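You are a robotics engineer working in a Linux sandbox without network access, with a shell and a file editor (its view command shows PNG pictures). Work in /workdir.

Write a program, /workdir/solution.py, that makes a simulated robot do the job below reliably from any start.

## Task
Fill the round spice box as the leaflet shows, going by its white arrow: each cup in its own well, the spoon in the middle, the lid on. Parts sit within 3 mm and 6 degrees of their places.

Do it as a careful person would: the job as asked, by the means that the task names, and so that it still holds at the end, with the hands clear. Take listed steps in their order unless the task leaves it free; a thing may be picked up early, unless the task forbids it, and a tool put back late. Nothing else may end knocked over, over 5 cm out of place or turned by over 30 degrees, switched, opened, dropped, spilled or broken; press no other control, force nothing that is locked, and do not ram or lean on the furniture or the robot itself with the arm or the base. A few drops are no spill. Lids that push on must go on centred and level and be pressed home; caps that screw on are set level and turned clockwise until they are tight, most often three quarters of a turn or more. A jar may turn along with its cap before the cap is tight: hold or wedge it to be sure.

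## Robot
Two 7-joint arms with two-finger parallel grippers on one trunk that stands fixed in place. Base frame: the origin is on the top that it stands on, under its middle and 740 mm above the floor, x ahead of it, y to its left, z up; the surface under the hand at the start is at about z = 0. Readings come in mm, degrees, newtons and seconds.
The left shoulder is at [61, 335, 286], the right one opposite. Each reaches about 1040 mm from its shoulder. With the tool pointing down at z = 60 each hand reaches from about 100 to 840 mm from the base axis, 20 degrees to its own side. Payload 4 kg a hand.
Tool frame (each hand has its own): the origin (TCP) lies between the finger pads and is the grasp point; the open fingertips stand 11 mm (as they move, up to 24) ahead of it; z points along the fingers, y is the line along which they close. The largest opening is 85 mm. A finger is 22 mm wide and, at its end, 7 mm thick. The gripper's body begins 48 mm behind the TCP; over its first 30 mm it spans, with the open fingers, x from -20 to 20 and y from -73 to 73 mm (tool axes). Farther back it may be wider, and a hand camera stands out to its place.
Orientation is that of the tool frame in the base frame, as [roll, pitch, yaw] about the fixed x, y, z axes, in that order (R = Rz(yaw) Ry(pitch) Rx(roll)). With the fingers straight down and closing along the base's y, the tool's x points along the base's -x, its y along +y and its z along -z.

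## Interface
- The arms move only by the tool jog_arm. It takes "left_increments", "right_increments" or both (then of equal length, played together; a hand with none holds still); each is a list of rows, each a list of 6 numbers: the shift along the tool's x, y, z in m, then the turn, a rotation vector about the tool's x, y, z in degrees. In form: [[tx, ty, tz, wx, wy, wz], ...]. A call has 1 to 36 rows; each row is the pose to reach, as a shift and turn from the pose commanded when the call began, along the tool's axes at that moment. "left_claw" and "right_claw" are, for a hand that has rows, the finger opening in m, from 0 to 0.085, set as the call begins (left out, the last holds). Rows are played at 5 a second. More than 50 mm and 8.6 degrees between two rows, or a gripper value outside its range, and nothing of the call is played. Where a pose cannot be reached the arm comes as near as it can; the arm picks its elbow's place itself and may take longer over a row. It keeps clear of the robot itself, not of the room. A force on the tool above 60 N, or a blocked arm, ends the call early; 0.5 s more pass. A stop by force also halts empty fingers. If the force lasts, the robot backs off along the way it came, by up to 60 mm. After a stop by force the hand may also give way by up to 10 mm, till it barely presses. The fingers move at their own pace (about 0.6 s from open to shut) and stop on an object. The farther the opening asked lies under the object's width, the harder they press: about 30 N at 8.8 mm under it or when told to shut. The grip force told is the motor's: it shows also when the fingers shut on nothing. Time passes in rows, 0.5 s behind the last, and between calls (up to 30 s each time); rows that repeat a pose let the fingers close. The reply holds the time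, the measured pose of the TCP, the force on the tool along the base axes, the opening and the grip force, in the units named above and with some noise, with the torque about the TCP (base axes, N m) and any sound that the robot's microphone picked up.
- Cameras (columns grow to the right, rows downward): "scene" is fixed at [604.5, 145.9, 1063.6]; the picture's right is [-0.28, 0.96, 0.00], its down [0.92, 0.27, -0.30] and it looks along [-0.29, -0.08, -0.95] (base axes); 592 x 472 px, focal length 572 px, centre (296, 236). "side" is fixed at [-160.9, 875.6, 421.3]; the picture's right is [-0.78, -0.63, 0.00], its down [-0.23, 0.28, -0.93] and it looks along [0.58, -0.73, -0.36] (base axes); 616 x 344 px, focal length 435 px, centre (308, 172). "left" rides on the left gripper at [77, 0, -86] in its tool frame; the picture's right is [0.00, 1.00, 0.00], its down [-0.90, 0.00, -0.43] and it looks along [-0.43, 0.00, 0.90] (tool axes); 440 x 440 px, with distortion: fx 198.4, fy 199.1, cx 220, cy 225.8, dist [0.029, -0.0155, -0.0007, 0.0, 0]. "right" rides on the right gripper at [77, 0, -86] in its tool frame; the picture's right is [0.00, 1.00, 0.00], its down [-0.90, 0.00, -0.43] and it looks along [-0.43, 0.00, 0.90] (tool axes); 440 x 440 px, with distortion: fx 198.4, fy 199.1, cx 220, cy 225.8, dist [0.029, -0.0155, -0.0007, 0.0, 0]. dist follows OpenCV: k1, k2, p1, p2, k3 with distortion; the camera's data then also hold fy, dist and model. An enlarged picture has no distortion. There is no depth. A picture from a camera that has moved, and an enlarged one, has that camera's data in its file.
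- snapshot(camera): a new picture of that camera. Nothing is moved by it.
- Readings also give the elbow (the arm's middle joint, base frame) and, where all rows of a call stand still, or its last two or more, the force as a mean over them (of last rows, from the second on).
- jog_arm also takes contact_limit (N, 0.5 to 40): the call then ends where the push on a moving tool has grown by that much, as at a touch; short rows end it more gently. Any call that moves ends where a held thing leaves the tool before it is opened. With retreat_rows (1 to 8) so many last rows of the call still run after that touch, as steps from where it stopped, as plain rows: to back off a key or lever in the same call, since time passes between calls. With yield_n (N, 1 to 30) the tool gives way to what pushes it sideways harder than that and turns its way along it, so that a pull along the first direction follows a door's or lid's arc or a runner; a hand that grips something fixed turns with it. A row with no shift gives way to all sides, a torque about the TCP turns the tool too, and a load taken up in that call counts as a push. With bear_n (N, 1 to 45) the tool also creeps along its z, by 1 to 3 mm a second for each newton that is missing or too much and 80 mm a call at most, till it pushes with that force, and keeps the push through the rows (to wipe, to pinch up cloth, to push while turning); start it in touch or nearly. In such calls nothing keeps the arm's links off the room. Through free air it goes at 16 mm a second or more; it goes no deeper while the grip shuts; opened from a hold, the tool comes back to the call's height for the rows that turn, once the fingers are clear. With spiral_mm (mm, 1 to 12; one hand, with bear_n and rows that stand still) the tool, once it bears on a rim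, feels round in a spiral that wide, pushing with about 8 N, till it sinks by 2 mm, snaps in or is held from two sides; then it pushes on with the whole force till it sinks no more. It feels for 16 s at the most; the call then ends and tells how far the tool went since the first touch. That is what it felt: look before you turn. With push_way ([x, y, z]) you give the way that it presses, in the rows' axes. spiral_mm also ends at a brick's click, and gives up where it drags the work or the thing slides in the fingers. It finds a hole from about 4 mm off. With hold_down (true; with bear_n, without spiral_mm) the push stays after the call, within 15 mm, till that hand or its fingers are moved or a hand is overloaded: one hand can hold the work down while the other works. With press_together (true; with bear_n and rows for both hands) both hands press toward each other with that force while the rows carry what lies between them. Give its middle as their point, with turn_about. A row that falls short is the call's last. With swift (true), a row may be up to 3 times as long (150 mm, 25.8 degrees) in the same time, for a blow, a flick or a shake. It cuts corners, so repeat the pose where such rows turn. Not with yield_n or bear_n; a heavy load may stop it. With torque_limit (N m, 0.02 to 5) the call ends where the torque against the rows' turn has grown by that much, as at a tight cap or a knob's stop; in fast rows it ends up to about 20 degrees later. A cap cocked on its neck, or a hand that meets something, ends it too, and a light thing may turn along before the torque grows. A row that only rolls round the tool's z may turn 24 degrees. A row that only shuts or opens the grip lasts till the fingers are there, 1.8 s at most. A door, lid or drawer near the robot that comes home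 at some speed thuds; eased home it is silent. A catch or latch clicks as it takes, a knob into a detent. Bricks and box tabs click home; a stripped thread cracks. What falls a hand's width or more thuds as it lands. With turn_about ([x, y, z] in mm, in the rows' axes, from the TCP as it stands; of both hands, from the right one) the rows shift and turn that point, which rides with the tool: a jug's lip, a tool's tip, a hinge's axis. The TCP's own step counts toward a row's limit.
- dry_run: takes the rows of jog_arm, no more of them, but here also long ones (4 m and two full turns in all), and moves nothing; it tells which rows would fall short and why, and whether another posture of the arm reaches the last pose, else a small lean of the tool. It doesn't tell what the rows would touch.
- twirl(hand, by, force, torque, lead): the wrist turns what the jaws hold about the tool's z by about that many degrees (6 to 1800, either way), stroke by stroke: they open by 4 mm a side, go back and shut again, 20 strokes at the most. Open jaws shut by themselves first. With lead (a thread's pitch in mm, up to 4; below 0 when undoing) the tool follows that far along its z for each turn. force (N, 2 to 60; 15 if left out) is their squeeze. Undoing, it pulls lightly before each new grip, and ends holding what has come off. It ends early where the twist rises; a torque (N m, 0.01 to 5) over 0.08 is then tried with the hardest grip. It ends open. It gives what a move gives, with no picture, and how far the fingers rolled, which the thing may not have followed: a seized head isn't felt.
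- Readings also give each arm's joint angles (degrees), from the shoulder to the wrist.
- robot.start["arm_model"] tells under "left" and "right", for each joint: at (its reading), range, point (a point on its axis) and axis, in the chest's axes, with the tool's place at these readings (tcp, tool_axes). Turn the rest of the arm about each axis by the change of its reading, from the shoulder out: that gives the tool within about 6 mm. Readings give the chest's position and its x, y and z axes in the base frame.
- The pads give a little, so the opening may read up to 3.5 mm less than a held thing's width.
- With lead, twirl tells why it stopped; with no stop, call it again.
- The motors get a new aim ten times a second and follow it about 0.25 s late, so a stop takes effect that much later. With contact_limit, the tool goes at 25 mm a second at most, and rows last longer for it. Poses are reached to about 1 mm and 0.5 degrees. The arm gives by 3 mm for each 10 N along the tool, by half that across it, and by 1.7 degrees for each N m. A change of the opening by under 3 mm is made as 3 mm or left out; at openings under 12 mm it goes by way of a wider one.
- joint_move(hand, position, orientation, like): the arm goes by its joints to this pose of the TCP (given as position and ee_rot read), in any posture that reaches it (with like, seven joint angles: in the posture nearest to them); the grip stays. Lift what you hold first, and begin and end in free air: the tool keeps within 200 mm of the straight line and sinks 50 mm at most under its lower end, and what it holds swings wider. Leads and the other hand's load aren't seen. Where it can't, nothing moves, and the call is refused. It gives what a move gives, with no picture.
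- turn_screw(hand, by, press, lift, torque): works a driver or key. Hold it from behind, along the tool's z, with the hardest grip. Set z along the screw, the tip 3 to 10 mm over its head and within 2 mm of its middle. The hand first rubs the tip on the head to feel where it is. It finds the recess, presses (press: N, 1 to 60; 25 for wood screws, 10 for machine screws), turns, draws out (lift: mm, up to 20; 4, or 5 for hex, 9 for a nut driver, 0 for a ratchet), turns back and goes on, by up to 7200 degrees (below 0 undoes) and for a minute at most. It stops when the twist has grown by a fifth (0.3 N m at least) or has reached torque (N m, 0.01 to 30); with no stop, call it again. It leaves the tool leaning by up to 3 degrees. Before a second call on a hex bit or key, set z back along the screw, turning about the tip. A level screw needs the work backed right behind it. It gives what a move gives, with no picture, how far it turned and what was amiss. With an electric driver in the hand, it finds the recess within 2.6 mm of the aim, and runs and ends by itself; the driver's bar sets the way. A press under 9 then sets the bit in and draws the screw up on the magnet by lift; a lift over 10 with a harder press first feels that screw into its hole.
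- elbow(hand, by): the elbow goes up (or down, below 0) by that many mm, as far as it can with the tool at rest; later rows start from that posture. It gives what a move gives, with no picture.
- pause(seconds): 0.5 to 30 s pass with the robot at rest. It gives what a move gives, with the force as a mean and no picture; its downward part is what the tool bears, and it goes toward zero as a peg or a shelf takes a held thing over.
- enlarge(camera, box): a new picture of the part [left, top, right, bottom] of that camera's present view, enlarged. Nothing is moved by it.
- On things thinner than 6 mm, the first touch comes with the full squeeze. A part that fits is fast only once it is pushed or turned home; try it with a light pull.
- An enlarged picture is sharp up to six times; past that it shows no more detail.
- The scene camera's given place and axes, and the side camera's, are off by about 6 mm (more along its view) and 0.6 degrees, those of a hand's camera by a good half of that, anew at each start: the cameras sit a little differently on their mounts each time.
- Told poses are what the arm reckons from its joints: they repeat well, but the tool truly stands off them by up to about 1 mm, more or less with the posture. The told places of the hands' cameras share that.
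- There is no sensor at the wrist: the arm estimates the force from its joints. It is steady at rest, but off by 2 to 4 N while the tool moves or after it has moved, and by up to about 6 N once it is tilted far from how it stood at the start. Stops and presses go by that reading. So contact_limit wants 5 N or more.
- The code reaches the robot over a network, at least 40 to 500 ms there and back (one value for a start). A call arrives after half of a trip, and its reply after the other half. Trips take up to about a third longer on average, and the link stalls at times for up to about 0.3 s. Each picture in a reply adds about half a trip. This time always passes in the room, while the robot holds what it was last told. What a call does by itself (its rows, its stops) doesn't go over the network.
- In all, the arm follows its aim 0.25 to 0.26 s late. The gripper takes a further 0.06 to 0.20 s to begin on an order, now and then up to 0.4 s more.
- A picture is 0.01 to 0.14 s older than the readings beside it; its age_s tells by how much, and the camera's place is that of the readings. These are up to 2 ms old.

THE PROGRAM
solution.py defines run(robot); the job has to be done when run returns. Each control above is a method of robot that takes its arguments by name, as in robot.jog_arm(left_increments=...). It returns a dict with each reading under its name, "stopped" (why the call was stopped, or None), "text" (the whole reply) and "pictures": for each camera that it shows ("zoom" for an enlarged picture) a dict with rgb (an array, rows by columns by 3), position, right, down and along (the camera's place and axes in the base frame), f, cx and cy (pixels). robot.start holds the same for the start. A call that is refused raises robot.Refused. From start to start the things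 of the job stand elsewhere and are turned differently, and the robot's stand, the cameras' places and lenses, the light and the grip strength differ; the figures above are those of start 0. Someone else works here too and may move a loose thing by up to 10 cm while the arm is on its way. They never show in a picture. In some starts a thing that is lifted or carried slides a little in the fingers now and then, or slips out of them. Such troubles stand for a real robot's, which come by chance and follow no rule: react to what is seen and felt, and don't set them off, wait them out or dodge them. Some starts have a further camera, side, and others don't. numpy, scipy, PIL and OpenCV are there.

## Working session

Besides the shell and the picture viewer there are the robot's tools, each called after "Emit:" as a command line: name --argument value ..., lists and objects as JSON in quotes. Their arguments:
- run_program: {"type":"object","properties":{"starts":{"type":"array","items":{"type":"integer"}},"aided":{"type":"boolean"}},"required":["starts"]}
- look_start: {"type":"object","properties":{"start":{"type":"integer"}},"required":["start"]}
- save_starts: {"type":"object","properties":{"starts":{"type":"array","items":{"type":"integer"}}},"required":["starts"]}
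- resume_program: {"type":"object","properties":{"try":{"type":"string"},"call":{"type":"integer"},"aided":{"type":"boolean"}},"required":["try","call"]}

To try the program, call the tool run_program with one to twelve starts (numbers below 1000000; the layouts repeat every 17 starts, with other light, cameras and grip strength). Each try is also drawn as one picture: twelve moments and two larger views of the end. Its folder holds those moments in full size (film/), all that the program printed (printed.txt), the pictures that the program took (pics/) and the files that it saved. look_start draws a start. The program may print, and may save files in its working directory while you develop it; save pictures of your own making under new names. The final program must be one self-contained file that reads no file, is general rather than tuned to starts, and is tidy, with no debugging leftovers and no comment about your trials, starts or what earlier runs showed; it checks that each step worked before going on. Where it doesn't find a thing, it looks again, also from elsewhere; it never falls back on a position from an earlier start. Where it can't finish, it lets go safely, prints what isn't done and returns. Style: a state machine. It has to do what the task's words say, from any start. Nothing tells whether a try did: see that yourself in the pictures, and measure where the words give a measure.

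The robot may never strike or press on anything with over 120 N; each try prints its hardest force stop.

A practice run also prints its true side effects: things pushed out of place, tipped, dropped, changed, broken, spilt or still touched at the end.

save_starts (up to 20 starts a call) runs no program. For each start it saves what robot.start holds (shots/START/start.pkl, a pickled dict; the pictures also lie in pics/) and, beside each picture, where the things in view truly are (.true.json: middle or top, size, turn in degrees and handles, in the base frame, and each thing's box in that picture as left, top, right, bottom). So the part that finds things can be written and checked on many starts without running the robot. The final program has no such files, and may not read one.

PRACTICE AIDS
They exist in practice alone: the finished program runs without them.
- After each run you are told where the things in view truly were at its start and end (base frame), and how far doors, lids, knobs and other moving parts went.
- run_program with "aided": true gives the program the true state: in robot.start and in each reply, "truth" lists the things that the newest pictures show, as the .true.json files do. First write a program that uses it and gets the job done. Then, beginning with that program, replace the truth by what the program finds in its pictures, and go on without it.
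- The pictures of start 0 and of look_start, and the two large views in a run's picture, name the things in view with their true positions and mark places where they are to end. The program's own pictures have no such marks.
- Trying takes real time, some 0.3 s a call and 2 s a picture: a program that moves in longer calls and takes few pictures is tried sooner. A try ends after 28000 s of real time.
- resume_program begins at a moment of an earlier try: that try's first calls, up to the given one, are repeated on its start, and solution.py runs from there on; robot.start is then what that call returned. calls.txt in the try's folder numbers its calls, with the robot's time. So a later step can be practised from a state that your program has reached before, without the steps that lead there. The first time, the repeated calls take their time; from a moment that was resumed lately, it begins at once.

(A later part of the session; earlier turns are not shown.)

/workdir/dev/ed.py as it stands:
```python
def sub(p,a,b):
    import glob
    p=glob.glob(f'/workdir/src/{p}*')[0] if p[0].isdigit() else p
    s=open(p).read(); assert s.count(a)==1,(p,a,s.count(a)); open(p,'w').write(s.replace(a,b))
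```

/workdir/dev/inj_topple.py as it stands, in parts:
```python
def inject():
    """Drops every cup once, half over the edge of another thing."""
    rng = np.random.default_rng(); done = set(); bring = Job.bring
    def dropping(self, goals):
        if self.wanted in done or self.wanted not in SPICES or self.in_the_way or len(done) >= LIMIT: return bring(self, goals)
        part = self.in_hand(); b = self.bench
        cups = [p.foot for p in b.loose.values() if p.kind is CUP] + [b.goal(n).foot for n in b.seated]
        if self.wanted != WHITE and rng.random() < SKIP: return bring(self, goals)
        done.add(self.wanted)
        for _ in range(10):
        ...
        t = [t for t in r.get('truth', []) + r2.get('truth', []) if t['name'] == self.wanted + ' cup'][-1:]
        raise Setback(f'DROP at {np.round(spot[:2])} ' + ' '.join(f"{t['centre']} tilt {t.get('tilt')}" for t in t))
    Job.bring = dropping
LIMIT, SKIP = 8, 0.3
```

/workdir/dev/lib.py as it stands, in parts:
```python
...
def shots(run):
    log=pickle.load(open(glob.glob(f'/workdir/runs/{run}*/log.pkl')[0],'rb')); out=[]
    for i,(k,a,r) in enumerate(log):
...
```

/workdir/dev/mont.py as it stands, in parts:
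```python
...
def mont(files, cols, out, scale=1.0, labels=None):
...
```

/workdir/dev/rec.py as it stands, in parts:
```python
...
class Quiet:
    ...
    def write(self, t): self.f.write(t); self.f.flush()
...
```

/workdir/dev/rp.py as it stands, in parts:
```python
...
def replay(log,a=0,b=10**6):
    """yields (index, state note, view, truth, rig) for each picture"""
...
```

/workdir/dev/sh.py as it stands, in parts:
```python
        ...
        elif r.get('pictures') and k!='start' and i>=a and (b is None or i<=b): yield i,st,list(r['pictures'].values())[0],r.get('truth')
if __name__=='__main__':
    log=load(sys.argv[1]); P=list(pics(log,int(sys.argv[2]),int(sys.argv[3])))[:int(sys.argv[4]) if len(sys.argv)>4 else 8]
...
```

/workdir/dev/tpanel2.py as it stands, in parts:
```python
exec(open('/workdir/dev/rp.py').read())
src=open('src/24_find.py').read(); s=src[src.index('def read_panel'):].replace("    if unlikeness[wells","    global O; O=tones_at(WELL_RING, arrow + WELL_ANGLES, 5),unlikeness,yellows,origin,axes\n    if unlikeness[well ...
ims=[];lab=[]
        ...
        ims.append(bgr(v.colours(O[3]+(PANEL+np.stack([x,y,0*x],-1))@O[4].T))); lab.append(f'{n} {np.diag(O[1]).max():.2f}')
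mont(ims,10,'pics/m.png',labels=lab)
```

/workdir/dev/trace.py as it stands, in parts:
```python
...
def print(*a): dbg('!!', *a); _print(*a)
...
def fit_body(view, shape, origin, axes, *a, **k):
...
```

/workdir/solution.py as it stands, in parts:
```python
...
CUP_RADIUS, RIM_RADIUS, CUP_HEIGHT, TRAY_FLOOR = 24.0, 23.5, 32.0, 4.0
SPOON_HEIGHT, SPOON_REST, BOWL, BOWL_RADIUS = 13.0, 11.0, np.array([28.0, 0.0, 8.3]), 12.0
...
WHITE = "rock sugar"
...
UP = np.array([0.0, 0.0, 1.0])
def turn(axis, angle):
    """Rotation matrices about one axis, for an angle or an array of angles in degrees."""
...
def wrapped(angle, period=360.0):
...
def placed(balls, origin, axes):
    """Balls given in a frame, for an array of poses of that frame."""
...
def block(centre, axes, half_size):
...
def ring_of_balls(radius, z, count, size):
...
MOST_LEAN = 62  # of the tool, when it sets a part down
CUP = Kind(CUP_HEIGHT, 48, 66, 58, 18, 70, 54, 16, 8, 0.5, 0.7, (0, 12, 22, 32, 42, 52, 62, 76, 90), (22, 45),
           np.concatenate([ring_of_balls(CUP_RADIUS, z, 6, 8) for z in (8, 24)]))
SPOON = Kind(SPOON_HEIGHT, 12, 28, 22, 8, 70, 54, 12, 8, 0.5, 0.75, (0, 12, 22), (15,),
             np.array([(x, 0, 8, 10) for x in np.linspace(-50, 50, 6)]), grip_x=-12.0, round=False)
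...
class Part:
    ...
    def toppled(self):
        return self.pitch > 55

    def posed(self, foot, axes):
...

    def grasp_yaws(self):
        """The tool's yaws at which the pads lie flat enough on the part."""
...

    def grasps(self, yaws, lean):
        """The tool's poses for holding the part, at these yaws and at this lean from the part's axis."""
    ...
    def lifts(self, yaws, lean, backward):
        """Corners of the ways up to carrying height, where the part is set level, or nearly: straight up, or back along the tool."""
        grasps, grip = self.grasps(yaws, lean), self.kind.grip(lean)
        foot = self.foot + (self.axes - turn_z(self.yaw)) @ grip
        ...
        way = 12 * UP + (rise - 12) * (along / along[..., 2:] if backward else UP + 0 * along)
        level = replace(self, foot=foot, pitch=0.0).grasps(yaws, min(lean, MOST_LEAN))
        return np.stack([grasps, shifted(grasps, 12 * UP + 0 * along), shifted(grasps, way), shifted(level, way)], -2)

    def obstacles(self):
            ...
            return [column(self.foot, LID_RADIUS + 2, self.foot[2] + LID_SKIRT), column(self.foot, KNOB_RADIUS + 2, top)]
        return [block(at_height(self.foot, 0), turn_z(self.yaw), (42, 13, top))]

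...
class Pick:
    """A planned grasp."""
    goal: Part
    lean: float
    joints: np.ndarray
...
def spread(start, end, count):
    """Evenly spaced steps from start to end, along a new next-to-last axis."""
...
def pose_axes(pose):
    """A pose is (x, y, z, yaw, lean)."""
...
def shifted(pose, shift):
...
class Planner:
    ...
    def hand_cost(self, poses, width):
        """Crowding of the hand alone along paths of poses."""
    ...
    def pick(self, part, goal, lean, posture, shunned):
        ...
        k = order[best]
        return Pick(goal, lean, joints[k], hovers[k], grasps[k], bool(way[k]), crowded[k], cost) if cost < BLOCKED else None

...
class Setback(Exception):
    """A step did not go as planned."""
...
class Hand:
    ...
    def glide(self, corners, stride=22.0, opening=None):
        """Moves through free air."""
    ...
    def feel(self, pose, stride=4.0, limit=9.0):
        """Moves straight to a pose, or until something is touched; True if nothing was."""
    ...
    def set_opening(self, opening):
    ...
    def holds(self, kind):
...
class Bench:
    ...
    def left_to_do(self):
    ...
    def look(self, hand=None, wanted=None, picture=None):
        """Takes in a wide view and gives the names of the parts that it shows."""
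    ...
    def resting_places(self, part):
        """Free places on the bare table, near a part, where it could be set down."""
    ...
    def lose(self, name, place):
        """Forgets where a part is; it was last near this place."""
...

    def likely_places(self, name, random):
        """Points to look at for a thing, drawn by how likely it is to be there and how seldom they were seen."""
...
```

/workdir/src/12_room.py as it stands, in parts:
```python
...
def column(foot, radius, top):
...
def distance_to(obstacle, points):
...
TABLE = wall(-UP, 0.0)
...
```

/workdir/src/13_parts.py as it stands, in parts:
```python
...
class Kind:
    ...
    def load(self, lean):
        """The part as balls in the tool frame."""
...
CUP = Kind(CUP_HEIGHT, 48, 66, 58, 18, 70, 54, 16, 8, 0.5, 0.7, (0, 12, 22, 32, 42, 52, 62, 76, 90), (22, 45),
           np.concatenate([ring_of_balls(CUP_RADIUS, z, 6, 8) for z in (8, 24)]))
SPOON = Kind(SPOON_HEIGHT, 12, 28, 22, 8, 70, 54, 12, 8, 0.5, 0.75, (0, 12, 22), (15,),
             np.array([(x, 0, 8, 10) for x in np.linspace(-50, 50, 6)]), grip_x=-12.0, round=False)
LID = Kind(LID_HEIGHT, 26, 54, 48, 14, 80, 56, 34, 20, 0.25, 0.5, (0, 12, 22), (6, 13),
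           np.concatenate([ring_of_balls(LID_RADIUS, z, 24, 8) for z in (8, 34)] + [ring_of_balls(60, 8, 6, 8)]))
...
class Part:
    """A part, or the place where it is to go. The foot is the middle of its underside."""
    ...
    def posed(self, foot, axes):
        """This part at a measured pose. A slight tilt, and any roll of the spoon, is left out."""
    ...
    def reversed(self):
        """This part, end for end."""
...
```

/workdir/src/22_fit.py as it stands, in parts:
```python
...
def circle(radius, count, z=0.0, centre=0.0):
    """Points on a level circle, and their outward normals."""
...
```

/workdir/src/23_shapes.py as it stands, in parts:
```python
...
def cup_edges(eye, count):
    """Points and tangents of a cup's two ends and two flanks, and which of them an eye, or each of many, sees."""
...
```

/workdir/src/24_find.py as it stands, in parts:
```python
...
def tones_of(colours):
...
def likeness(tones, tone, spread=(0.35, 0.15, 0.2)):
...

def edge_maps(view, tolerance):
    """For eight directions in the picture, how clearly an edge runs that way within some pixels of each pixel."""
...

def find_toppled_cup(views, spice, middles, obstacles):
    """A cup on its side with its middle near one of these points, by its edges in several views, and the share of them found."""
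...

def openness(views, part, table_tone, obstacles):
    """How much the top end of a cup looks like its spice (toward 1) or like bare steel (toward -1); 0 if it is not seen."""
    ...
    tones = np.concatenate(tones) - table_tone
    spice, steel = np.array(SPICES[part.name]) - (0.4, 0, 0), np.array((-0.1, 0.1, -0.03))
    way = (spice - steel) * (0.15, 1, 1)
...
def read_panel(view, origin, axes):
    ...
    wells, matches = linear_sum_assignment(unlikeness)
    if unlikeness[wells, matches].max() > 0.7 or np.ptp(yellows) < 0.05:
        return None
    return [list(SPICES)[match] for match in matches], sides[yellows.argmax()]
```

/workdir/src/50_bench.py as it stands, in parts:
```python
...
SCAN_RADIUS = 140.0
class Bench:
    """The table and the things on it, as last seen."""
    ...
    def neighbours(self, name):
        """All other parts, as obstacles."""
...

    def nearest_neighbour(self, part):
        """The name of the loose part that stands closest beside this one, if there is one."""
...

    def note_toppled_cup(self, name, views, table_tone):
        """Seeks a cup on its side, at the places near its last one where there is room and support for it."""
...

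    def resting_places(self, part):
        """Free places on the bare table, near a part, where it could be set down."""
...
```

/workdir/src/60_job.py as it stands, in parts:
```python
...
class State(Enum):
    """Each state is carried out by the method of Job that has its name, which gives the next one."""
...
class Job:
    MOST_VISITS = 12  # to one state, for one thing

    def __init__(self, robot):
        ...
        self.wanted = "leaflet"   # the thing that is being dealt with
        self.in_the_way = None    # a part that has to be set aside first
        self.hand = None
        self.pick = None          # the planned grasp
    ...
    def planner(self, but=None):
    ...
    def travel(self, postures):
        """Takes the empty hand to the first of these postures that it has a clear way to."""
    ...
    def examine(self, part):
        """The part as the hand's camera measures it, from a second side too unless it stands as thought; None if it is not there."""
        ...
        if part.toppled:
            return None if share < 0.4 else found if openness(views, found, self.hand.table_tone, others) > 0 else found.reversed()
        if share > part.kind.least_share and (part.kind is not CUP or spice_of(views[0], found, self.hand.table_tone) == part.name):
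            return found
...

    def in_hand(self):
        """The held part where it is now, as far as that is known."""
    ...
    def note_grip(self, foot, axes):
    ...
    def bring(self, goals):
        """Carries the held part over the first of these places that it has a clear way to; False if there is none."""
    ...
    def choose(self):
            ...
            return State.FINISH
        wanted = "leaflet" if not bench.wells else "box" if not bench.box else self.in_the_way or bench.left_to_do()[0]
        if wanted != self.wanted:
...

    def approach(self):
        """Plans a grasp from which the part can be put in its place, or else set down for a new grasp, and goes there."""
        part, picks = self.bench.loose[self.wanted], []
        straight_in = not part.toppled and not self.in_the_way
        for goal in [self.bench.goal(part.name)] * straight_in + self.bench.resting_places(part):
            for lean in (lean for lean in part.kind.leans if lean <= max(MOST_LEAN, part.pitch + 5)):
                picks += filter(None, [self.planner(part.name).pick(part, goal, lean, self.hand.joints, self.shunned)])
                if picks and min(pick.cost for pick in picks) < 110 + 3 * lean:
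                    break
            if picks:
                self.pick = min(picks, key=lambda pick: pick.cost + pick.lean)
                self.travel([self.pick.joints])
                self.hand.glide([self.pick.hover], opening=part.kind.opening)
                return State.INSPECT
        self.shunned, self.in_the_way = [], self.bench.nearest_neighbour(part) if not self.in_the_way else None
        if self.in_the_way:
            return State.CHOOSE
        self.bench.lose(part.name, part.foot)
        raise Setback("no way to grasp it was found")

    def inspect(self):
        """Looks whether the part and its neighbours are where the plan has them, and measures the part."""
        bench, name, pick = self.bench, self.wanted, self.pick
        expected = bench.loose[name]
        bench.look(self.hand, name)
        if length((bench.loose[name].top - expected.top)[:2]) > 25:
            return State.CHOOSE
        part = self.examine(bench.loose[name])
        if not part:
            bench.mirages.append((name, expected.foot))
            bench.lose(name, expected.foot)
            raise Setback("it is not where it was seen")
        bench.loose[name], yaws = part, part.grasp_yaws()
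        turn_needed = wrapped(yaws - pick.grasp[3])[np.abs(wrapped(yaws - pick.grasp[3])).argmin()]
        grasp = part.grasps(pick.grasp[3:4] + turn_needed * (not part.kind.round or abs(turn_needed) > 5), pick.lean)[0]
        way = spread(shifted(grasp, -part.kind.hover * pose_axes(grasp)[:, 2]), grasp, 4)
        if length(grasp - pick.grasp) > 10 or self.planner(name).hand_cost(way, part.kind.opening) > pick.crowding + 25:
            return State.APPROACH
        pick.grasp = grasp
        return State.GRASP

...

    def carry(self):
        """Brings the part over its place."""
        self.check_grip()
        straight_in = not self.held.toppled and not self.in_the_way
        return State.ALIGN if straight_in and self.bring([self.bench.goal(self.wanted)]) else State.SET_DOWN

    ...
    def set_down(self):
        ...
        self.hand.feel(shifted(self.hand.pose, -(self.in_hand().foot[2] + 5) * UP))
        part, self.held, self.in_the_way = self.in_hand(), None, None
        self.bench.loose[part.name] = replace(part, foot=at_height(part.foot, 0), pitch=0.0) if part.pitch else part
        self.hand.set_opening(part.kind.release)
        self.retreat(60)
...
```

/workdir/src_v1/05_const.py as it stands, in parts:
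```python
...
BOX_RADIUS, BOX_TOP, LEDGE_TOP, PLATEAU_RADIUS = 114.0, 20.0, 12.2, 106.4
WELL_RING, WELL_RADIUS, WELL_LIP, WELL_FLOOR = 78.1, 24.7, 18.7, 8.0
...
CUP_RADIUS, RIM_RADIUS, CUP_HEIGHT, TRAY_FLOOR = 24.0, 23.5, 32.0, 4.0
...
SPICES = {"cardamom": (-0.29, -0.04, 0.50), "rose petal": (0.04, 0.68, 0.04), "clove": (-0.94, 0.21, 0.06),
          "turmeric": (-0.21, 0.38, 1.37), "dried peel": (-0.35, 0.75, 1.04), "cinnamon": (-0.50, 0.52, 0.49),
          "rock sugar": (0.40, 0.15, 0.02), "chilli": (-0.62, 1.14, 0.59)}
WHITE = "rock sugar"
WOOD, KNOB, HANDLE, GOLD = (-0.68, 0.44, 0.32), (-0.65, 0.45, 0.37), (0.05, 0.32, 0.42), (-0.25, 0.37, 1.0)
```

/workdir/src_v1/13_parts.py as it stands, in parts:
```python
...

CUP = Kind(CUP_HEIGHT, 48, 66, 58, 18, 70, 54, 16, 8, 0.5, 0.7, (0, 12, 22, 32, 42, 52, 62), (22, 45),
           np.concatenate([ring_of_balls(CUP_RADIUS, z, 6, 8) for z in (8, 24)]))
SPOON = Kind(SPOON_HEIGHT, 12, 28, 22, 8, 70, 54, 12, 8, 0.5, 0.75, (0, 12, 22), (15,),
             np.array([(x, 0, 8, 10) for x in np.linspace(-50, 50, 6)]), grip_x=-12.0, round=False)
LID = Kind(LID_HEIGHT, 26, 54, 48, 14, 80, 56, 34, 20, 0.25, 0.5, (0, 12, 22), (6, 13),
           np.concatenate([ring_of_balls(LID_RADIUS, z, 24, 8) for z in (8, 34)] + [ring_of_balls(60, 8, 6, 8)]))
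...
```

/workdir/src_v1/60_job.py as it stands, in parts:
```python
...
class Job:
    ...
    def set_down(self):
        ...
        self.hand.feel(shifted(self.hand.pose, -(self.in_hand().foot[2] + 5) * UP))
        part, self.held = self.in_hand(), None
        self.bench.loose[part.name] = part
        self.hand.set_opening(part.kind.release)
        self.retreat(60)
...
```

```bash
cd /workdir; export OMP_NUM_THREADS=1; python - <<'E'
exec(open('dev/ed.py').read())
sub('24','''    if unlikeness[wells, matches].max() > 0.7 or np.ptp(yellows) < 0.05:
        return None
''','''    misfits = unlikeness[wells, matches]
    swaps = unlikeness[:, matches] + unlikeness[:, matches].T - misfits - misfits[:, None]
    if misfits.max() > 1.4 or swaps[np.triu_indices(8, 1)].min() < 0.3 or np.ptp(yellows) < 0.04:
        return None
''')
s=open('src/24_find.py').read()
a=s.index('def edge_maps'); b=s.index('def openness')
s=s[:a]+'''class EdgeMap:
    """How clearly an edge runs within a few millimetres of each pixel of a view, for each of eight directions."""

    def __init__(self, view, point):
        self.view, self.maps = view, []
        blur = max(0.75 / view.grain(point), 0.7)
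        slopes = blur * np.stack(np.gradient(cv2.GaussianBlur(np.log(view.image.mean(-1) + 12), (0, 0), blur))[::-1], -1)
        for x, y, _ in heading(np.arange(8) * 22.5):
            clarity = np.float32(np.clip((np.abs(slopes @ (y, -x)) - 1.5 * np.abs(slopes @ (x, y))) / 0.04, 0, 1))
            self.maps.append(cv2.GaussianBlur(cv2.dilate(clarity, np.ones((int(4 * blur) | 1,) * 2, np.uint8)), (0, 0), 1.3 * blur))
        self.maps = np.pad(self.maps, ((0, 0), (1, 1), (1, 1)), constant_values=0.3)

    def at(self, pixels, angles):
        columns, rows = np.moveaxis(np.clip(pixels + 1, 0, self.view.size + 1).astype(int), -1, 0)
        return self.maps[np.round(angles / 22.5).astype(int) % 8, rows, columns]

    def round_blobs(self, middles):
        """How well edges enclose each point, at about the size of a cup."""
        angles = np.arange(16)[:, None] * 22.5
        offsets = (heading(angles) * np.array([17, 21, 25, 29])[:, None])[..., :2] / self.view.grain(middles)[:, None, None, None]
        return self.at(self.view.project(middles)[:, None, None] + offsets, angles + 90).max(-1).mean(-1)

    def cups(self, middles, axes):
        """How well edges follow the outline of a cup with these axes round each point."""
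        feet = middles - CUP_HEIGHT / 2 * axes[:, 2]
        points, tangents, seen = cup_edges((self.view.position - feet) @ axes, 12)
        points = feet[:, None] + points @ axes.T
        pixels = self.view.project(points)
        return (self.at(pixels, bearing(self.view.project(points + tangents @ axes.T) - pixels)) * seen).sum(1) / seen.sum(1)


def find_bare_cup(views, spice, middles, table_tone, obstacles):
    """A cup at any tilt with its middle near one of these points, by its edges in several views, and the share of them found."""
    maps, promise = [EdgeMap(view, middles.mean(0)) for view in views], 0
    for view, edges in zip(views, maps):
        tones = tones_of(view.colours(middles[:, None] + circle(11, 8)[0] @ view.axes.T)) - table_tone
        coloured = np.maximum(likeness(tones, STEEL, (9, 0.1, 0.2)), likeness(tones, SPICES[spice], (9, 0.1, 0.2)))
        promise = promise + edges.round_blobs(middles) * (0.4 + 0.6 * coloured.mean(1))
    middles = middles[np.argsort(-promise)[:1200]]
    tilts = [turn_z(yaw) @ turn_y(pitch) for pitch, step in ((0, 360), (22, 45), (45, 30), (68, 22.5), (90, 15))
             for yaw in np.arange(0.0, 360.0 - 180 * (pitch == 90), step)]
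    scores, fits = np.array([sum(edges.cups(middles, axes) for edges in maps) for axes in tilts]), []
    for _ in range(12):
        tilt, index = np.unravel_index(scores.argmax(), scores.shape)
        scores[np.ix_(np.abs(np.array(tilts)[..., 2] @ tilts[tilt][:, 2]) > 0.85, length(middles - middles[index]) < 14)] = 0
        fits.append(fit_body(views, bare_cup_shape, middles[index] - CUP_HEIGHT / 2 * tilts[tilt][:, 2], tilts[tilt],
                             np.array([6, 6, 6, 12, 12, 12]), (6, 5, 4, 3, 2, 1.5), obstacles))
    foot, axes, share = max(fits, key=lambda fit: fit[2])
    return Part(spice, CUP, foot).posed(foot, axes), share


'''+s[b:]
open('src/24_find.py','w').write(s)
sub('24','''np.array((-0.1, 0.1, -0.03))''','''np.array(STEEL)''')
sub('05','''WOOD, KNOB, HANDLE, GOLD = (-0.68, 0.44, 0.32), (-0.65, 0.45, 0.37), (0.05, 0.32, 0.42), (-0.25, 0.37, 1.0)
''','''WOOD, KNOB, HANDLE, GOLD = (-0.68, 0.44, 0.32), (-0.65, 0.45, 0.37), (0.05, 0.32, 0.42), (-0.25, 0.37, 1.0)
STEEL = (-0.1, 0.12, -0.03)
''')
s=open('src/50_bench.py').read()
a=s.index('    def nearest_neighbour'); b=s.index('    def resting_places')
s=s[:a]+'''    def note_bare_cup(self, name, views, table_tone):
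        """Seeks a cup that does not show its spice, at the places near its last one where there is room and support for it."""
        steps, others = np.arange(-SCAN_RADIUS, SCAN_RADIUS, 4.0), self.neighbours(name)
        middles = self.last_places[name] + [(x, y, z) for x in steps for y in steps for z in range(19, 62, 8) if np.hypot(x, y) < SCAN_RADIUS]
        room = np.min([distance_to(obstacle, middles) for obstacle in (TABLE, column(self.box[0], BOX_RADIUS, WELL_FLOOR + 4), *others)], 0)
        part, share = find_bare_cup(views, name, middles[(room > 13) & (room < 33)], table_tone, others)
        if share > 0.5:
            self.loose[name] = max(part, part.reversed(), key=lambda part: openness(views, part, table_tone, others))

'''+s[b:]
open('src/50_bench.py','w').write(s)
sub('60','note_toppled_cup','note_bare_cup')
s=open('dev/trace.py').read().replace('find_toppled_cup','find_bare_cup'); open('dev/trace.py','w').write(s)
E
cat > dev/tscan.py <<'E'
exec(open('/workdir/dev/rp.py').read())
def scans(run):
    log=load(run); cur=None; last={}
    for i,st,v,T,rig in replay(log,1):
        if st[0]!='scan': continue
        if cur is None or cur['st'] is not st:
            if cur and len(cur['views'])==4: yield cur
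            cur=dict(st=st,views=[],i=i,truth=None,run=run)
        for t in T or []:
            if t['name']==st[1]+' cup': cur['truth']=t
        if isinstance(v,Survey): cur['tone']=v.table_tone
        else: cur['views'].append(v); cur['rig']=rig
    if cur and len(cur['views'])==4: yield cur
def bench_of(c):
    b=Bench(c['rig']); d=c['st'][3]; b.box=d['box']; b.wells=list(SPICES); b.spoon_turn=-90
    K=lambda n: CUP if n in SPICES else SPOON if n=='spoon' else LID
    b.loose={n:Part(n,K(n),*p) for n,p in d['loose'].items()}; name=c['st'][1]
    b.seated=list(SPICES)[:list(SPICES).index(name)]
    A=sum(np.eye(3)-np.outer(r,r) for r in [v.rays(v.size/2)/length(v.rays(v.size/2)) for v in c['views']])
    B=sum((np.eye(3)-np.outer(r,r))@v.position for v in c['views'] for r in [v.rays(v.size/2)/length(v.rays(v.size/2))])
    b.last_places[name]=at_height(np.linalg.solve(A,B),0)
    return b,name
if __name__=='__main__':
    ims=[];lab=[]
    _f=find_bare_cup
    def find_bare_cup(*a):
        global R; R=_f(*a); return R
    for run in sys.argv[1:]:
      for run in sorted(glob.glob(f'runs/{run}*')):
        for c in scans(run.split('/')[1]):
            b,name=bench_of(c); t=c['truth']
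            if name not in SPICES: continue
            t0=time.time(); b.note_bare_cup(name,c['views'],c['tone']); p=b.loose.get(name,R[0]); o=b.neighbours(name)
            print(c['run'],c['i'],name,f'{time.time()-t0:.0f}s share {R[1]:.2f} pitch {p.pitch:.0f}','truth',t and (t['tilt'],round(float(length(p.middle-t['centre'])),1),'off',round(float(length((b.last_places[name]-t['centre'])[:2])))),
                  'open',[round(openness(c['views'],q,c['tone'],o),2) for q in (p,p.reversed())])
            if t and length((b.last_places[name]-t['centre'])[:2])<150:
                for v in c['views']:
                    w=v.window(np.array(t['centre']),45); ims.append(cv2.resize(bgr(v.image[w[1]:w[3],w[0]:w[2]]),(165,165),interpolation=cv2.INTER_CUBIC)); lab.append(f"{c['i']} {name}")
    if ims: mont(ims[:48],8,'pics/m.png',labels=lab[:48])
E
python dev/tscan.py 016
```

```text
016_start11 60 cardamom 4s share 0.73 pitch 89 truth (90, 0.6, 'off', 43) open [0.94, -1.0]
016_start11 181 rose petal 4s share 0.75 pitch 90 truth (90, 0.3, 'off', 42) open [0.98, -0.95]
016_start11 395 cinnamon 4s share 0.74 pitch 153 truth (153, 1.5, 'off', 69) open [0.0, -0.98]
016_start11 438 cinnamon 4s share 0.46 pitch 22 truth (153, 241.2, 'off', 283) open [0.36, 0.0]
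016_start11 489 cinnamon 3s share 0.44 pitch 22 truth (153, 240.1, 'off', 267) open [0.54, 0.0]
016_start7 44 cardamom 4s share 0.75 pitch 89 truth (90, 0.5, 'off', 28) open [1.0, -0.91]
```

View /workdir/pics/m.png

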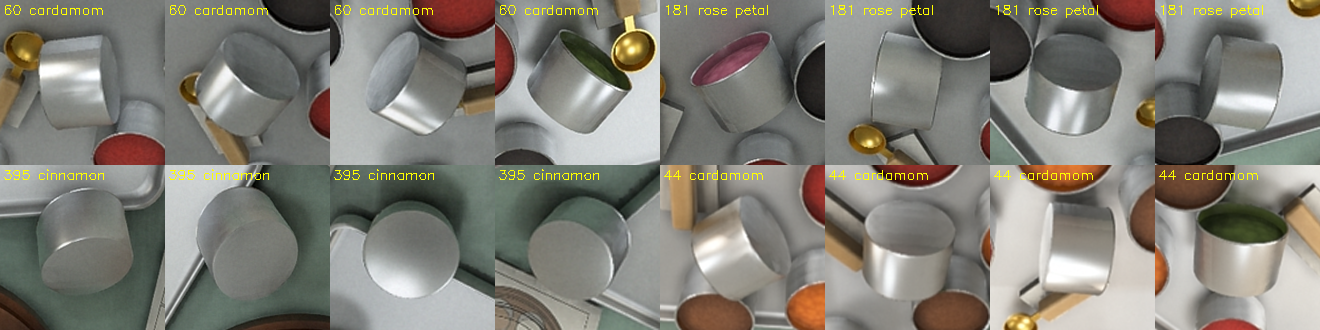

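```bash
cd /workdir; export OMP_NUM_THREADS=1; python - <<'E'
exec(open('dev/ed.py').read())
sub('13','''(0, 12, 22, 32, 42, 52, 62, 76, 90), (22, 45),
           np.concatenate([ring_of_balls(CUP_RADIUS, z, 6, 8) for z in (8, 24)]))
''','''(0, 12, 22, 32, 42, 52, 62), (22, 45),
           np.concatenate([ring_of_balls(CUP_RADIUS, z, 6, 8) for z in (8, 24)]))
CUP_BY_ENDS = replace(CUP, height=2 * CUP_RADIUS, width=CUP_HEIGHT, opening=46, release=44, overlap=11, leans=(0, 12, 22), round=False,
                      balls=placed(CUP.balls, np.array([0, CUP_HEIGHT / 2, CUP_RADIUS]), turn((1, 0, 0), 90)))
''')
sub('13','''        return self.pitch > 55
''','''        return self.pitch > 55 or self.kind is CUP_BY_ENDS
''')
sub('13','''    def grasp_yaws(self):''','''    def recast(self, kind):
        """A cup on its side as a load that is held by its ends, or the other way round."""
        if kind is self.kind:
            return self
        if kind is CUP_BY_ENDS:
            return Part(self.name, kind, self.middle - CUP_RADIUS * UP, self.yaw + 90)
        return Part(self.name, kind, self.middle - CUP_HEIGHT / 2 * heading(self.yaw - 90), self.yaw - 90, 90.0)

    def settled(self):
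        """This part as it comes to rest once it is let go on the table."""
        if not self.toppled:
            return replace(self, foot=at_height(self.foot, 0), pitch=0.0) if self.pitch else self
        part = self.recast(CUP) if self.kind is CUP_BY_ENDS else self
        return replace(part, foot=at_height(part.foot, CUP_RADIUS), pitch=90.0)

    def leans(self):
        """The tool's leans from the part's axis, in the order in which they are tried."""
        if self.toppled and self.kind is CUP:
            return [self.pitch + lean for lean in (-28, -14, 0, -38) if self.pitch + lean < 168]
        return self.kind.leans

    def grasp_yaws(self):''')
sub('13','''        """Corners of the ways up to carrying height, where the part is set level, or nearly: straight up, or back along the tool."""
''','''        """Corners of the ways up to carrying height, straight up or back along the tool.

        There the part is turned upright, or so nearly that it will fall back on its foot; failing that, onto its side.
        """
''')
sub('13','''.grasps(yaws, min(lean, MOST_LEAN))''','''.grasps(yaws, min(lean - 90 * (lean > MOST_LEAN + 40), MOST_LEAN))''')
sub('13','''        return [block(at_height(self.foot, 0), turn_z(self.yaw), (42, 13, top))]''',
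'''        return [block(at_height(self.foot, 0), turn_z(self.yaw), (42, 8, top)), column(self.foot + self.axes @ BOWL, BOWL_RADIUS + 1, top)]''')
sub('13','''    """A planned grasp."""
    goal: Part
''','''    """A planned grasp."""
    part: Part
''')
sub('14','''return Pick(goal, lean,''','''return Pick(part, lean,''')
s=open('src/60_job.py').read()
a=s.index('    def approach(self):'); b=s.index('    def carry(self):')
s=s[:a]+'''    def approach(self):
        """Plans a grasp and goes there. A cup on its side that has no room beside it is taken by its ends."""
        part = self.bench.loose[self.wanted]
        self.pick = self.plan_pick(part)
        if abs(part.pitch - 90) < 20 and (not self.pick or self.pick.crowding > 35):
            self.pick = self.plan_pick(part.recast(CUP_BY_ENDS)) or self.pick
        if not self.pick:
            self.bench.lose(part.name, part.foot)
            self.shunned = []
            raise Setback("no way to grasp it was found")
        self.travel([self.pick.joints])
        self.hand.glide([self.pick.hover], opening=self.pick.part.kind.opening)
        return State.INSPECT

    def inspect(self):
        """Looks whether the part and its neighbours are where the plan has them, and measures the part."""
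        bench, name, pick = self.bench, self.wanted, self.pick
        expected = bench.loose[name]
        bench.look(self.hand, name)
        if length((bench.loose[name].top - expected.top)[:2]) > 25:
            return State.CHOOSE
        found = self.examine(bench.loose[name])
        if not found:
            bench.doubt(name)
            raise Setback("it is not where it was seen")
        bench.loose[name], part = found, found.recast(pick.part.kind)
        turn_needed = min(wrapped(part.grasp_yaws() - pick.grasp[3]), key=abs)
        grasp = part.grasps(pick.grasp[3:4] + turn_needed * (not part.kind.round or abs(turn_needed) > 5), pick.lean)[0]
        way = spread(shifted(grasp, -part.kind.hover * pose_axes(grasp)[:, 2]), grasp, 4)
        if length(grasp - pick.grasp) > 10 or self.planner(name).hand_cost(way, part.kind.opening) > pick.crowding + 25:
            return State.APPROACH
        pick.part, pick.grasp = part, grasp
        return State.GRASP

    def grasp(self):
        """Goes down to the part, shuts the fingers on it and lifts it."""
        hand, part, grasp = self.hand, self.pick.part, self.pick.grasp
        hand.glide([shifted(grasp, -30 * pose_axes(grasp)[:, 2])])
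        hand.feel(grasp)
        if length(hand.position - grasp[:3]) > 4:
            self.shunned.append(grasp[3])
            raise Setback("the fingers met something on their way down")
        hand.set_opening(part.kind.width - 10)
        if not hand.holds(part.kind):
            hand.set_opening(part.kind.opening)
            raise Setback("the fingers did not get hold of it")
        del self.bench.loose[part.name]
        self.held, self.shunned = part, []
        self.note_grip(part.foot, part.axes)
        hand.glide(part.lifts(grasp[3:4], self.pick.lean, self.pick.backward)[0, 1:], stride=12)
        return State.CARRY

'''+s[b:]
open('src/60_job.py','w').write(s)
sub('60','''        straight_in = not self.held.toppled and not self.in_the_way
        return State.ALIGN if straight_in and self.bring([self.bench.goal(self.wanted)]) else State.SET_DOWN''',
'''        return State.ALIGN if not self.held.toppled and self.bring([self.bench.goal(self.wanted)]) else State.SET_DOWN''')
sub('60','''        part, self.held, self.in_the_way = self.in_hand(), None, None
        self.bench.loose[part.name] = replace(part, foot=at_height(part.foot, 0), pitch=0.0) if part.pitch else part
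''','''        part, self.held = self.in_hand(), None
        self.bench.loose[part.name] = part.settled()
''')
sub('60','''self.in_the_way or bench.left_to_do()[0]''','''bench.left_to_do()[0]''')
sub('60','''        self.in_the_way = None    # a part that has to be set aside first
''','')
sub('60','''    def in_hand(self):''','''    def plan_pick(self, part):
        """The best grasp from which a part can be put in its place, or else set down for a new grasp; None if there is none."""
        picks = []
        for goal in [self.bench.goal(part.name)] * (not part.toppled) + self.bench.resting_places(part):
            for lean in part.leans():
                picks += filter(None, [self.planner(part.name).pick(part, goal, lean, self.hand.joints, self.shunned)])
                if picks and min(pick.cost for pick in picks) < 110 + 3 * lean * (not part.toppled):
                    break
            if picks:
                break
        return min(picks, key=lambda pick: pick.cost + pick.lean, default=None)

    def in_hand(self):''')
sub('60','''            return None if share < 0.4 else found if openness(views, found, self.hand.table_tone, others) > 0 else found.reversed()
''','''            doubt = openness(views, found.reversed(), self.hand.table_tone, others) - openness(views, found, self.hand.table_tone, others)
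            return None if share < 0.5 else found.reversed() if doubt > 0.5 else found
''')
sub('50','''    def likely_places(''','''    def doubt(self, name):
        """Forgets a sighting that a close look did not bear out."""
        foot = self.loose.pop(name).foot
        self.mirages.append((name, foot))
        if name not in self.last_places:
            self.lose(name, foot)

    def likely_places(''')
s=open('dev/inj_topple.py').read().replace(' or self.in_the_way','')
s=s.replace("if self.wanted in done or","if done[self.wanted] >= 3 or self.held.toppled or").replace("done = set()","done = Counter()").replace("done.add(self.wanted)","done[self.wanted] += 1").replace("len(done) >= LIMIT","False")
s=s.replace("if self.wanted != WHITE and rng.random() < SKIP: return bring(self, goals)","if self.wanted != WHITE and not done[self.wanted] and rng.random() < SKIP: done[self.wanted] = 9; return bring(self, goals)")
s=s.replace("        raise Setback(f'DROP","        if t and t[0].get('tilt', 0) > 15: done[self.wanted] = 9\n        raise Setback(f'DROP").replace("8, 0.3","8, 0.6")
open('dev/inj_topple.py','w').write(s)
E
sed -i 's/MOST_VISITS = 12 /MOST_VISITS = 20 /' src/60_job.py; cat src/*.py dev/trace.py dev/inj_topple.py > solution.py; python -c "import ast;ast.parse(open('solution.py').read())"; python - <<'E'
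exec(open('/workdir/dev/lib.py').read()); print(CUP_BY_ENDS.balls[:,:3].min(0),CUP_BY_ENDS.balls[:,:3].max(0))
E
```

```text
[-16.    -8.    10.14] [16.    8.   37.86]
```

Emit:
run_program --starts '[2,7,20,26]' --aided true

```text
start 2: the program ran to its end; ended at 1267 s after 524 calls; force stops 0; side effects: none; picture: runs/017_start2/film.png
truly, at the start (base frame, mm): spice box middle [348.0, -49.0, 10.0], turned -96.0 degrees; turmeric cup middle [116.0, 227.0, 16.0], turned 167.0 degrees; clove cup middle [470.0, 304.0, 20.0], turned -90.0 degrees; rose petal cup middle [196.0, 335.0, 16.0], turned -81.0 degrees; cardamom cup middle [399.0, 319.0, 20.0], turned 128.0 degrees; chilli cup middle [470.0, 222.0, 20.0], turned -90.0 degrees; rock sugar cup middle [306.0, 222.0, 20.0], turned -90.0 degrees; cinnamon cup middle [388.0, 140.0, 20.0], turned -90.0 degrees; dried peel cup middle [459.0, 149.0, 20.0], turned 2.0 degrees; spice spoon middle [388.0, 222.0, 18.0], turned -90.0 degrees; clear lid middle [378.0, -313.0, 31.0], turned -95.0 degrees; spice box leaflet middle [625.0, -66.0, 133.0], turned -89.0 degrees; cup tray middle [388.0, 222.0, 7.0], turned -90.0 degrees; napkin middle [315.0, 443.0, 20.0], its own corners [[324.0, 457.0, 1.0], [218.0, 387.0, 3.0], [215.0, 483.0, 8.0], [319.0, 418.0, 54.0]], 19% lying open
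truly, at the end (base frame, mm): spice box middle [348.0, -49.0, 10.0], turned -96.0 degrees; turmeric cup middle [370.0, -124.0, 24.0], turned -126.0 degrees; clove cup middle [416.0, -87.0, 24.0], turned -98.0 degrees; rose petal cup middle [423.0, -27.0, 24.0], turned -117.0 degrees; cardamom cup middle [386.0, 19.0, 24.0], turned 92.0 degrees; chilli cup middle [470.0, 222.0, 20.0], turned -90.0 degrees; rock sugar cup middle [306.0, 222.0, 20.0], turned -90.0 degrees; cinnamon cup middle [388.0, 140.0, 20.0], turned -90.0 degrees; dried peel cup middle [498.0, -107.0, 16.0], turned 161.0 degrees; spice spoon middle [389.0, 222.0, 18.0], turned -87.0 degrees; clear lid middle [378.0, -313.0, 31.0], turned -95.0 degrees; napkin middle [315.0, 443.0, 20.0], its own corners [[324.0, 457.0, 1.0], [218.0, 387.0, 3.0], [215.0, 483.0, 8.0], [319.0, 418.0, 54.0]], 19% lying open; cup tray middle [388.0, 222.0, 7.0], turned -90.0 degrees
turmeric: DROP at [381. 180.] [308.0, 142.0, 28.0] tilt 90
dried peel: DROP at [448. -96.] [498.0, -107.0, 16.0] tilt 180
dried peel: no way to grasp it was found
dried peel: no way to grasp it was found
dried peel: no way to grasp it was found
dried peel: no way to grasp it was found
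dried peel: no way to grasp it was found
dried peel: no way to grasp it was found
dried peel: no way to grasp it was found
dried peel: no way to grasp it was found
dried peel: no way to grasp it was found
dried peel: no way to grasp it was found
dried peel: no way to grasp it was found
dried peel: no way to grasp it was found
dried peel: no way to grasp it was found
dried peel: no way to grasp it was found
dried peel: no way to grasp it was found
dried peel: no way to grasp it was found
dried peel: no way to grasp it was found
dried peel: no way to grasp it was found
dried peel: no way to grasp it was found
Not done: dried peel, cinnamon, rock sugar, chilli, spoon, lid

start 7: the program ran to its end; ended at 395 s after 152 calls; force stops 0; side effects: none; picture: runs/017_start7/film.png
truly, at the start (base frame, mm): spice box middle [374.0, -53.0, 10.0], turned -97.0 degrees; turmeric cup middle [306.0, 140.0, 20.0], turned -90.0 degrees; clove cup middle [470.0, 304.0, 20.0], turned -90.0 degrees; rose petal cup middle [177.0, 357.0, 16.0], turned -173.0 degrees; cardamom cup middle [388.0, 304.0, 20.0], turned -90.0 degrees; chilli cup middle [470.0, 222.0, 20.0], turned -90.0 degrees; rock sugar cup middle [298.0, 270.0, 20.0], turned -150.0 degrees; cinnamon cup middle [404.0, 125.0, 20.0], turned -11.0 degrees; dried peel cup middle [470.0, 140.0, 20.0], turned -90.0 degrees; spice spoon middle [388.0, 222.0, 18.0], turned -90.0 degrees; clear lid middle [386.0, -316.0, 31.0], turned -88.0 degrees; cup tray middle [388.0, 222.0, 7.0], turned -90.0 degrees; napkin middle [315.0, 443.0, 20.0], its own corners [[324.0, 457.0, 1.0], [218.0, 387.0, 3.0], [215.0, 483.0, 8.0], [319.0, 418.0, 54.0]], 19% lying open; spice box leaflet middle [632.0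, -29.0, 133.0], turned -90.0 degrees
truly, at the end (base frame, mm): spice box middle [374.0, -53.0, 10.0], turned -97.0 degrees; turmeric cup middle [306.0, 139.0, 20.0], turned -91.0 degrees; clove cup middle [470.0, 304.0, 20.0], turned -90.0 degrees; rose petal cup middle [321.0, 189.0, 28.0], turned -119.0 degrees; cardamom cup middle [412.0, 14.0, 24.0], turned -126.0 degrees; chilli cup middle [470.0, 222.0, 20.0], turned -90.0 degrees; rock sugar cup middle [298.0, 270.0, 20.0], turned -150.0 degrees; cinnamon cup middle [404.0, 125.0, 20.0], turned -10.0 degrees; dried peel cup middle [470.0, 140.0, 20.0], turned -90.0 degrees; spice spoon middle [389.0, 217.0, 18.0], turned -91.0 degrees; clear lid middle [386.0, -316.0, 31.0], turned -88.0 degrees; napkin middle [315.0, 443.0, 20.0], its own corners [[324.0, 457.0, 1.0], [218.0, 387.0, 3.0], [215.0, 483.0, 8.0], [319.0, 418.0, 54.0]], 19% lying open; cup tray middle [388.0, 222.0, 7.0], turned -90.0 degrees
rose petal: DROP at [443. 319.] [320.0, 188.0, 28.0] tilt 90
Not done: rose petal, clove, turmeric, dried peel, cinnamon, rock sugar, chilli, spoon, lid

start 20: the program ran to its end; ended at 969 s after 411 calls; force stops 0; side effects: none; picture: runs/017_start20/film.png
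truly, at the start (base frame, mm): spice box middle [356.0, -60.0, 10.0], turned -90.0 degrees; turmeric cup middle [294.0, 140.0, 20.0], turned -113.0 degrees; clove cup middle [470.0, 304.0, 20.0], turned -90.0 degrees; rose petal cup middle [171.0, 363.0, 16.0], turned 0.0 degrees; cardamom cup middle [356.0, 310.0, 20.0], turned 162.0 degrees; chilli cup middle [442.0, 238.0, 20.0], turned 76.0 degrees; rock sugar cup middle [306.0, 222.0, 20.0], turned -90.0 degrees; cinnamon cup middle [388.0, 140.0, 20.0], turned -90.0 degrees; dried peel cup middle [470.0, 140.0, 20.0], turned -90.0 degrees; spice spoon middle [388.0, 222.0, 18.0], turned -90.0 degrees; clear lid middle [390.0, -309.0, 31.0], turned -92.0 degrees; cup tray middle [388.0, 222.0, 7.0], turned -90.0 degrees; spice box leaflet middle [634.0, -24.0, 133.0], turned -90.0 degrees; napkin middle [315.0, 443.0, 20.0], its own corners [[324.0, 457.0, 1.0], [218.0, 387.0, 3.0], [215.0, 483.0, 8.0], [319.0, 418.0, 54.0]], 19% lying open
truly, at the end (base frame, mm): spice box middle [356.0, -60.0, 10.0], turned -90.0 degrees; turmeric cup middle [294.0, 140.0, 20.0], turned -113.0 degrees; clove cup middle [470.0, 304.0, 20.0], turned -90.0 degrees; rose petal cup middle [424.0, 116.0, 32.0], turned 65.0 degrees; cardamom cup middle [386.0, 12.0, 24.0], turned 124.0 degrees; chilli cup middle [442.0, 238.0, 20.0], turned 76.0 degrees; rock sugar cup middle [306.0, 222.0, 20.0], turned -90.0 degrees; cinnamon cup middle [387.0, 140.0, 20.0], turned -91.0 degrees; dried peel cup middle [473.0, 141.0, 20.0], turned -90.0 degrees; spice spoon middle [388.0, 222.0, 18.0], turned -90.0 degrees; clear lid middle [390.0, -309.0, 31.0], turned -92.0 degrees; napkin middle [315.0, 443.0, 20.0], its own corners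 [[324.0, 457.0, 1.0], [218.0, 387.0, 3.0], [215.0, 483.0, 8.0], [319.0, 418.0, 54.0]], 19% lying open; cup tray middle [388.0, 222.0, 7.0], turned -90.0 degrees
rose petal: DROP at [424. 129.] [424.0, 116.0, 32.0] tilt 61
rose petal: no way to grasp it was found
rose petal: no way to grasp it was found
rose petal: no way to grasp it was found
rose petal: no way to grasp it was found
rose petal: no way to grasp it was found
rose petal: no way to grasp it was found
rose petal: no way to grasp it was found
rose petal: no way to grasp it was found
rose petal: no way to grasp it was found
rose petal: no way to grasp it was found
rose petal: no way to grasp it was found
rose petal: no way to grasp it was found
rose petal: no way to grasp it was found
rose petal: no way to grasp it was found
rose petal: no way to grasp it was found
rose petal: no way to grasp it was found
rose petal: no way to grasp it was found
rose petal: no way to grasp it was found
rose petal: no way to grasp it was found
Not done: rose petal, clove, turmeric, dried peel, cinnamon, rock sugar, chilli, spoon, lid

start 26: the program ran to its end; ended at 827 s after 288 calls; force stops 0; side effects: none; picture: runs/017_start26/film.png
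truly, at the start (base frame, mm): spice box middle [303.0, -107.0, 10.0], turned -86.0 degrees; turmeric cup middle [36.0, 199.0, 16.0], turned 86.0 degrees; clove cup middle [416.0, 248.0, 20.0], turned -91.0 degrees; rose petal cup middle [175.0, 254.0, 16.0], turned -133.0 degrees; cardamom cup middle [352.0, 246.0, 20.0], turned 3.0 degrees; chilli cup middle [414.0, 166.0, 20.0], turned -91.0 degrees; rock sugar cup middle [274.0, 160.0, 20.0], turned 146.0 degrees; cinnamon cup middle [331.0, 85.0, 20.0], turned -91.0 degrees; dried peel cup middle [421.0, 67.0, 20.0], turned -162.0 degrees; spice spoon middle [332.0, 167.0, 18.0], turned -91.0 degrees; clear lid middle [338.0, -368.0, 31.0], turned -90.0 degrees; spice box leaflet middle [575.0, -84.0, 133.0], turned -90.0 degrees; cup tray middle [332.0, 167.0, 7.0], turned -91.0 degrees; napkin middle [265.0, 393.0, 20.0], its own corners [[274.0, 407.0, 1.0], [168.0, 337.0, 3.0], [165.0, 433.0, 8.0], [269.0, 368.0, 54.0]], 19% lying open
truly, at the end (base frame, mm): spice box middle [303.0, -107.0, 10.0], turned -86.0 degrees; turmeric cup middle [155.0, 127.0, 24.0], turned -33.0 degrees; clove cup middle [377.0, -132.0, 24.0], turned -80.0 degrees; rose petal cup middle [372.0, -73.0, 24.0], turned -117.0 degrees; cardamom cup middle [328.0, -34.0, 24.0], turned -25.0 degrees; chilli cup middle [414.0, 165.0, 20.0], turned -91.0 degrees; rock sugar cup middle [274.0, 159.0, 20.0], turned 146.0 degrees; cinnamon cup middle [331.0, 85.0, 20.0], turned -91.0 degrees; dried peel cup middle [421.0, 67.0, 20.0], turned -162.0 degrees; spice spoon middle [334.0, 166.0, 18.0], turned -123.0 degrees; clear lid middle [338.0, -368.0, 31.0], turned -90.0 degrees; napkin middle [265.0, 393.0, 20.0], its own corners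 [[274.0, 407.0, 1.0], [168.0, 337.0, 3.0], [165.0, 433.0, 8.0], [269.0, 368.0, 54.0]], 19% lying open; cup tray middle [332.0, 167.0, 7.0], turned -91.0 degrees
clove: DROP at [243. 138.] [265.0, 70.0, 28.0] tilt 90
turmeric: DROP at [295. 194.] [246.0, 256.0, 28.0] tilt 90
turmeric: it is not where it was seen
Not done: turmeric, dried peel, cinnamon, rock sugar, chilli, spoon, lid
```

```bash
cd /workdir; f(){ grep -v "measure at\|track_box\|align at" runs/$1/out.txt | grep -v " carry $\| align $\| release $\| verify $\| grasp $\| seat " | cut -c1-120; }; f 017_start26 | grep -A42 "turmeric: DROP"; echo ====; f 017_start2 | grep -A22 "turmeric: DROP"; echo ===;  f 017_start20 | grep -A8 "DROP"
```

```text
!! turmeric: DROP at [295. 194.] [246.0, 256.0, 28.0] tilt 90
201 t=374 cpu=0.9 turmeric recover 
      toppled [246.4 256.1  28.2] yaw 58 pitch 90 share 0.66
      openness yaw 58: 0.83
      openness yaw 238: -1.00
205 t=416 cpu=8.0 turmeric scan middle [246.4 256.1  28.2] yaw 58 pitch 90
226 t=431 cpu=1.2 turmeric approach [249.2 254.3  66.8 147.9  12. ] lean 12 cost 89
      openness yaw 237: 0.00
      openness yaw 57: 0.00
229 t=438 cpu=1.0 turmeric inspect [238.  242.2  28.2] yaw 57 pitch 91
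241 t=460 cpu=0.3 turmeric set_down 
247 t=464 cpu=1.1 turmeric approach [152.1 127.9  62.7 147.2  12. ] lean 12 cost 69
      openness yaw 237: 0.00
      openness yaw 57: 0.00
250 t=471 cpu=0.9 turmeric inspect [146.  113.8  23.2] yaw 57 pitch 90
262 t=492 cpu=0.6 turmeric set_down 
268 t=496 cpu=1.0 turmeric approach [152.6 128.   62.7 146.9  12. ] lean 12 cost 68
      openness yaw 236: 0.00
      openness yaw 56: 0.00
271 t=503 cpu=1.2 turmeric inspect 
!! turmeric: it is not where it was seen
277 t=506 cpu=1.9 turmeric recover 
281 t=520 cpu=3.2 turmeric search 
287 t=527 cpu=3.8 turmeric search 
291 t=537 cpu=2.2 turmeric search 
296 t=561 cpu=2.0 turmeric search 
304 t=583 cpu=2.1 turmeric search 
311 t=594 cpu=4.4 turmeric search 
316 t=613 cpu=4.1 turmeric search 
321 t=637 cpu=3.7 turmeric search 
327 t=655 cpu=1.8 turmeric search 
334 t=662 cpu=5.1 turmeric search 
339 t=682 cpu=1.5 turmeric search 
346 t=707 cpu=3.3 turmeric search 
354 t=727 cpu=2.5 turmeric search 
362 t=742 cpu=5.3 turmeric search 
368 t=764 cpu=2.4 turmeric search 
373 t=781 cpu=4.5 turmeric search 
380 t=791 cpu=3.3 turmeric search 
385 t=797 cpu=4.8 turmeric search 
389 t=810 cpu=2.7 turmeric search 
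394 t=819 cpu=2.7 turmeric search 
399 t=819 cpu=0.0 turmeric give_up 
====
!! turmeric: DROP at [381. 180.] [308.0, 142.0, 28.0] tilt 90
120 t=176 cpu=1.8 turmeric recover 
      toppled [304.6 137.5  28.9] yaw 152 pitch 89 share 0.79
      openness yaw 152: 0.00
      openness yaw 332: -0.99
124 t=211 cpu=8.7 turmeric scan middle [304.6 137.5  28.9] yaw 152 pitch 89
142 t=223 cpu=0.8 turmeric approach [296.6 141.8  42.8 151.8   0. ] lean 88.77786473591196 cost 69
      openness yaw 332: 0.00
      openness yaw 152: 0.78
145 t=228 cpu=1.3 turmeric inspect [320.9 129.   25.4] yaw 152 pitch 91
158 t=250 cpu=0.4 turmeric set_down 
164 t=256 cpu=1.8 turmeric approach [223.4 125.8  37.6 498.2  12. ] lean 12 cost 56
167 t=256 cpu=0.9 turmeric inspect [220.1 129.1   0.4] yaw 178 pitch 0
191 t=285 cpu=1.0 dried peel approach [459.9 150.   37.5 220.    0. ] lean 0 cost 46
194 t=285 cpu=0.7 dried peel inspect [457.8 148.6   3.9] yaw -119 pitch 0
!! dried peel: DROP at [448. -96.] [498.0, -107.0, 16.0] tilt 180
208 t=303 cpu=1.0 dried peel recover 
      toppled [ 497.6 -107.1   15.1] yaw -27 pitch 0 share 0.80
      openness yaw -27: -1.00
      openness yaw 153: 0.00
212 t=337 cpu=7.7 dried peel scan middle [ 497.6 -107.1   15.1] yaw 153 pitch 180
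232 t=374 cpu=3.5 dried peel calibrate [0.85, 0.19, -2.32, 0.15, 0.17, 0.06] [347.7 -49.3   0. ]
246 t=374 cpu=5.9 dried peel approach 
===
!! rose petal: DROP at [424. 129.] [424.0, 116.0, 32.0] tilt 61
67 t=116 cpu=1.9 rose petal recover 
      toppled [424.  117.   31.6] yaw -36 pitch 61 share 0.63
      openness yaw -36: 1.00
      openness yaw 144: 0.00
71 t=151 cpu=10.4 rose petal scan middle [424.  117.   31.6] yaw -36 pitch 61
89 t=151 cpu=0.2 rose petal approach 
!! rose petal: no way to grasp it was found
90 t=160 cpu=1.5 rose petal recover 
```

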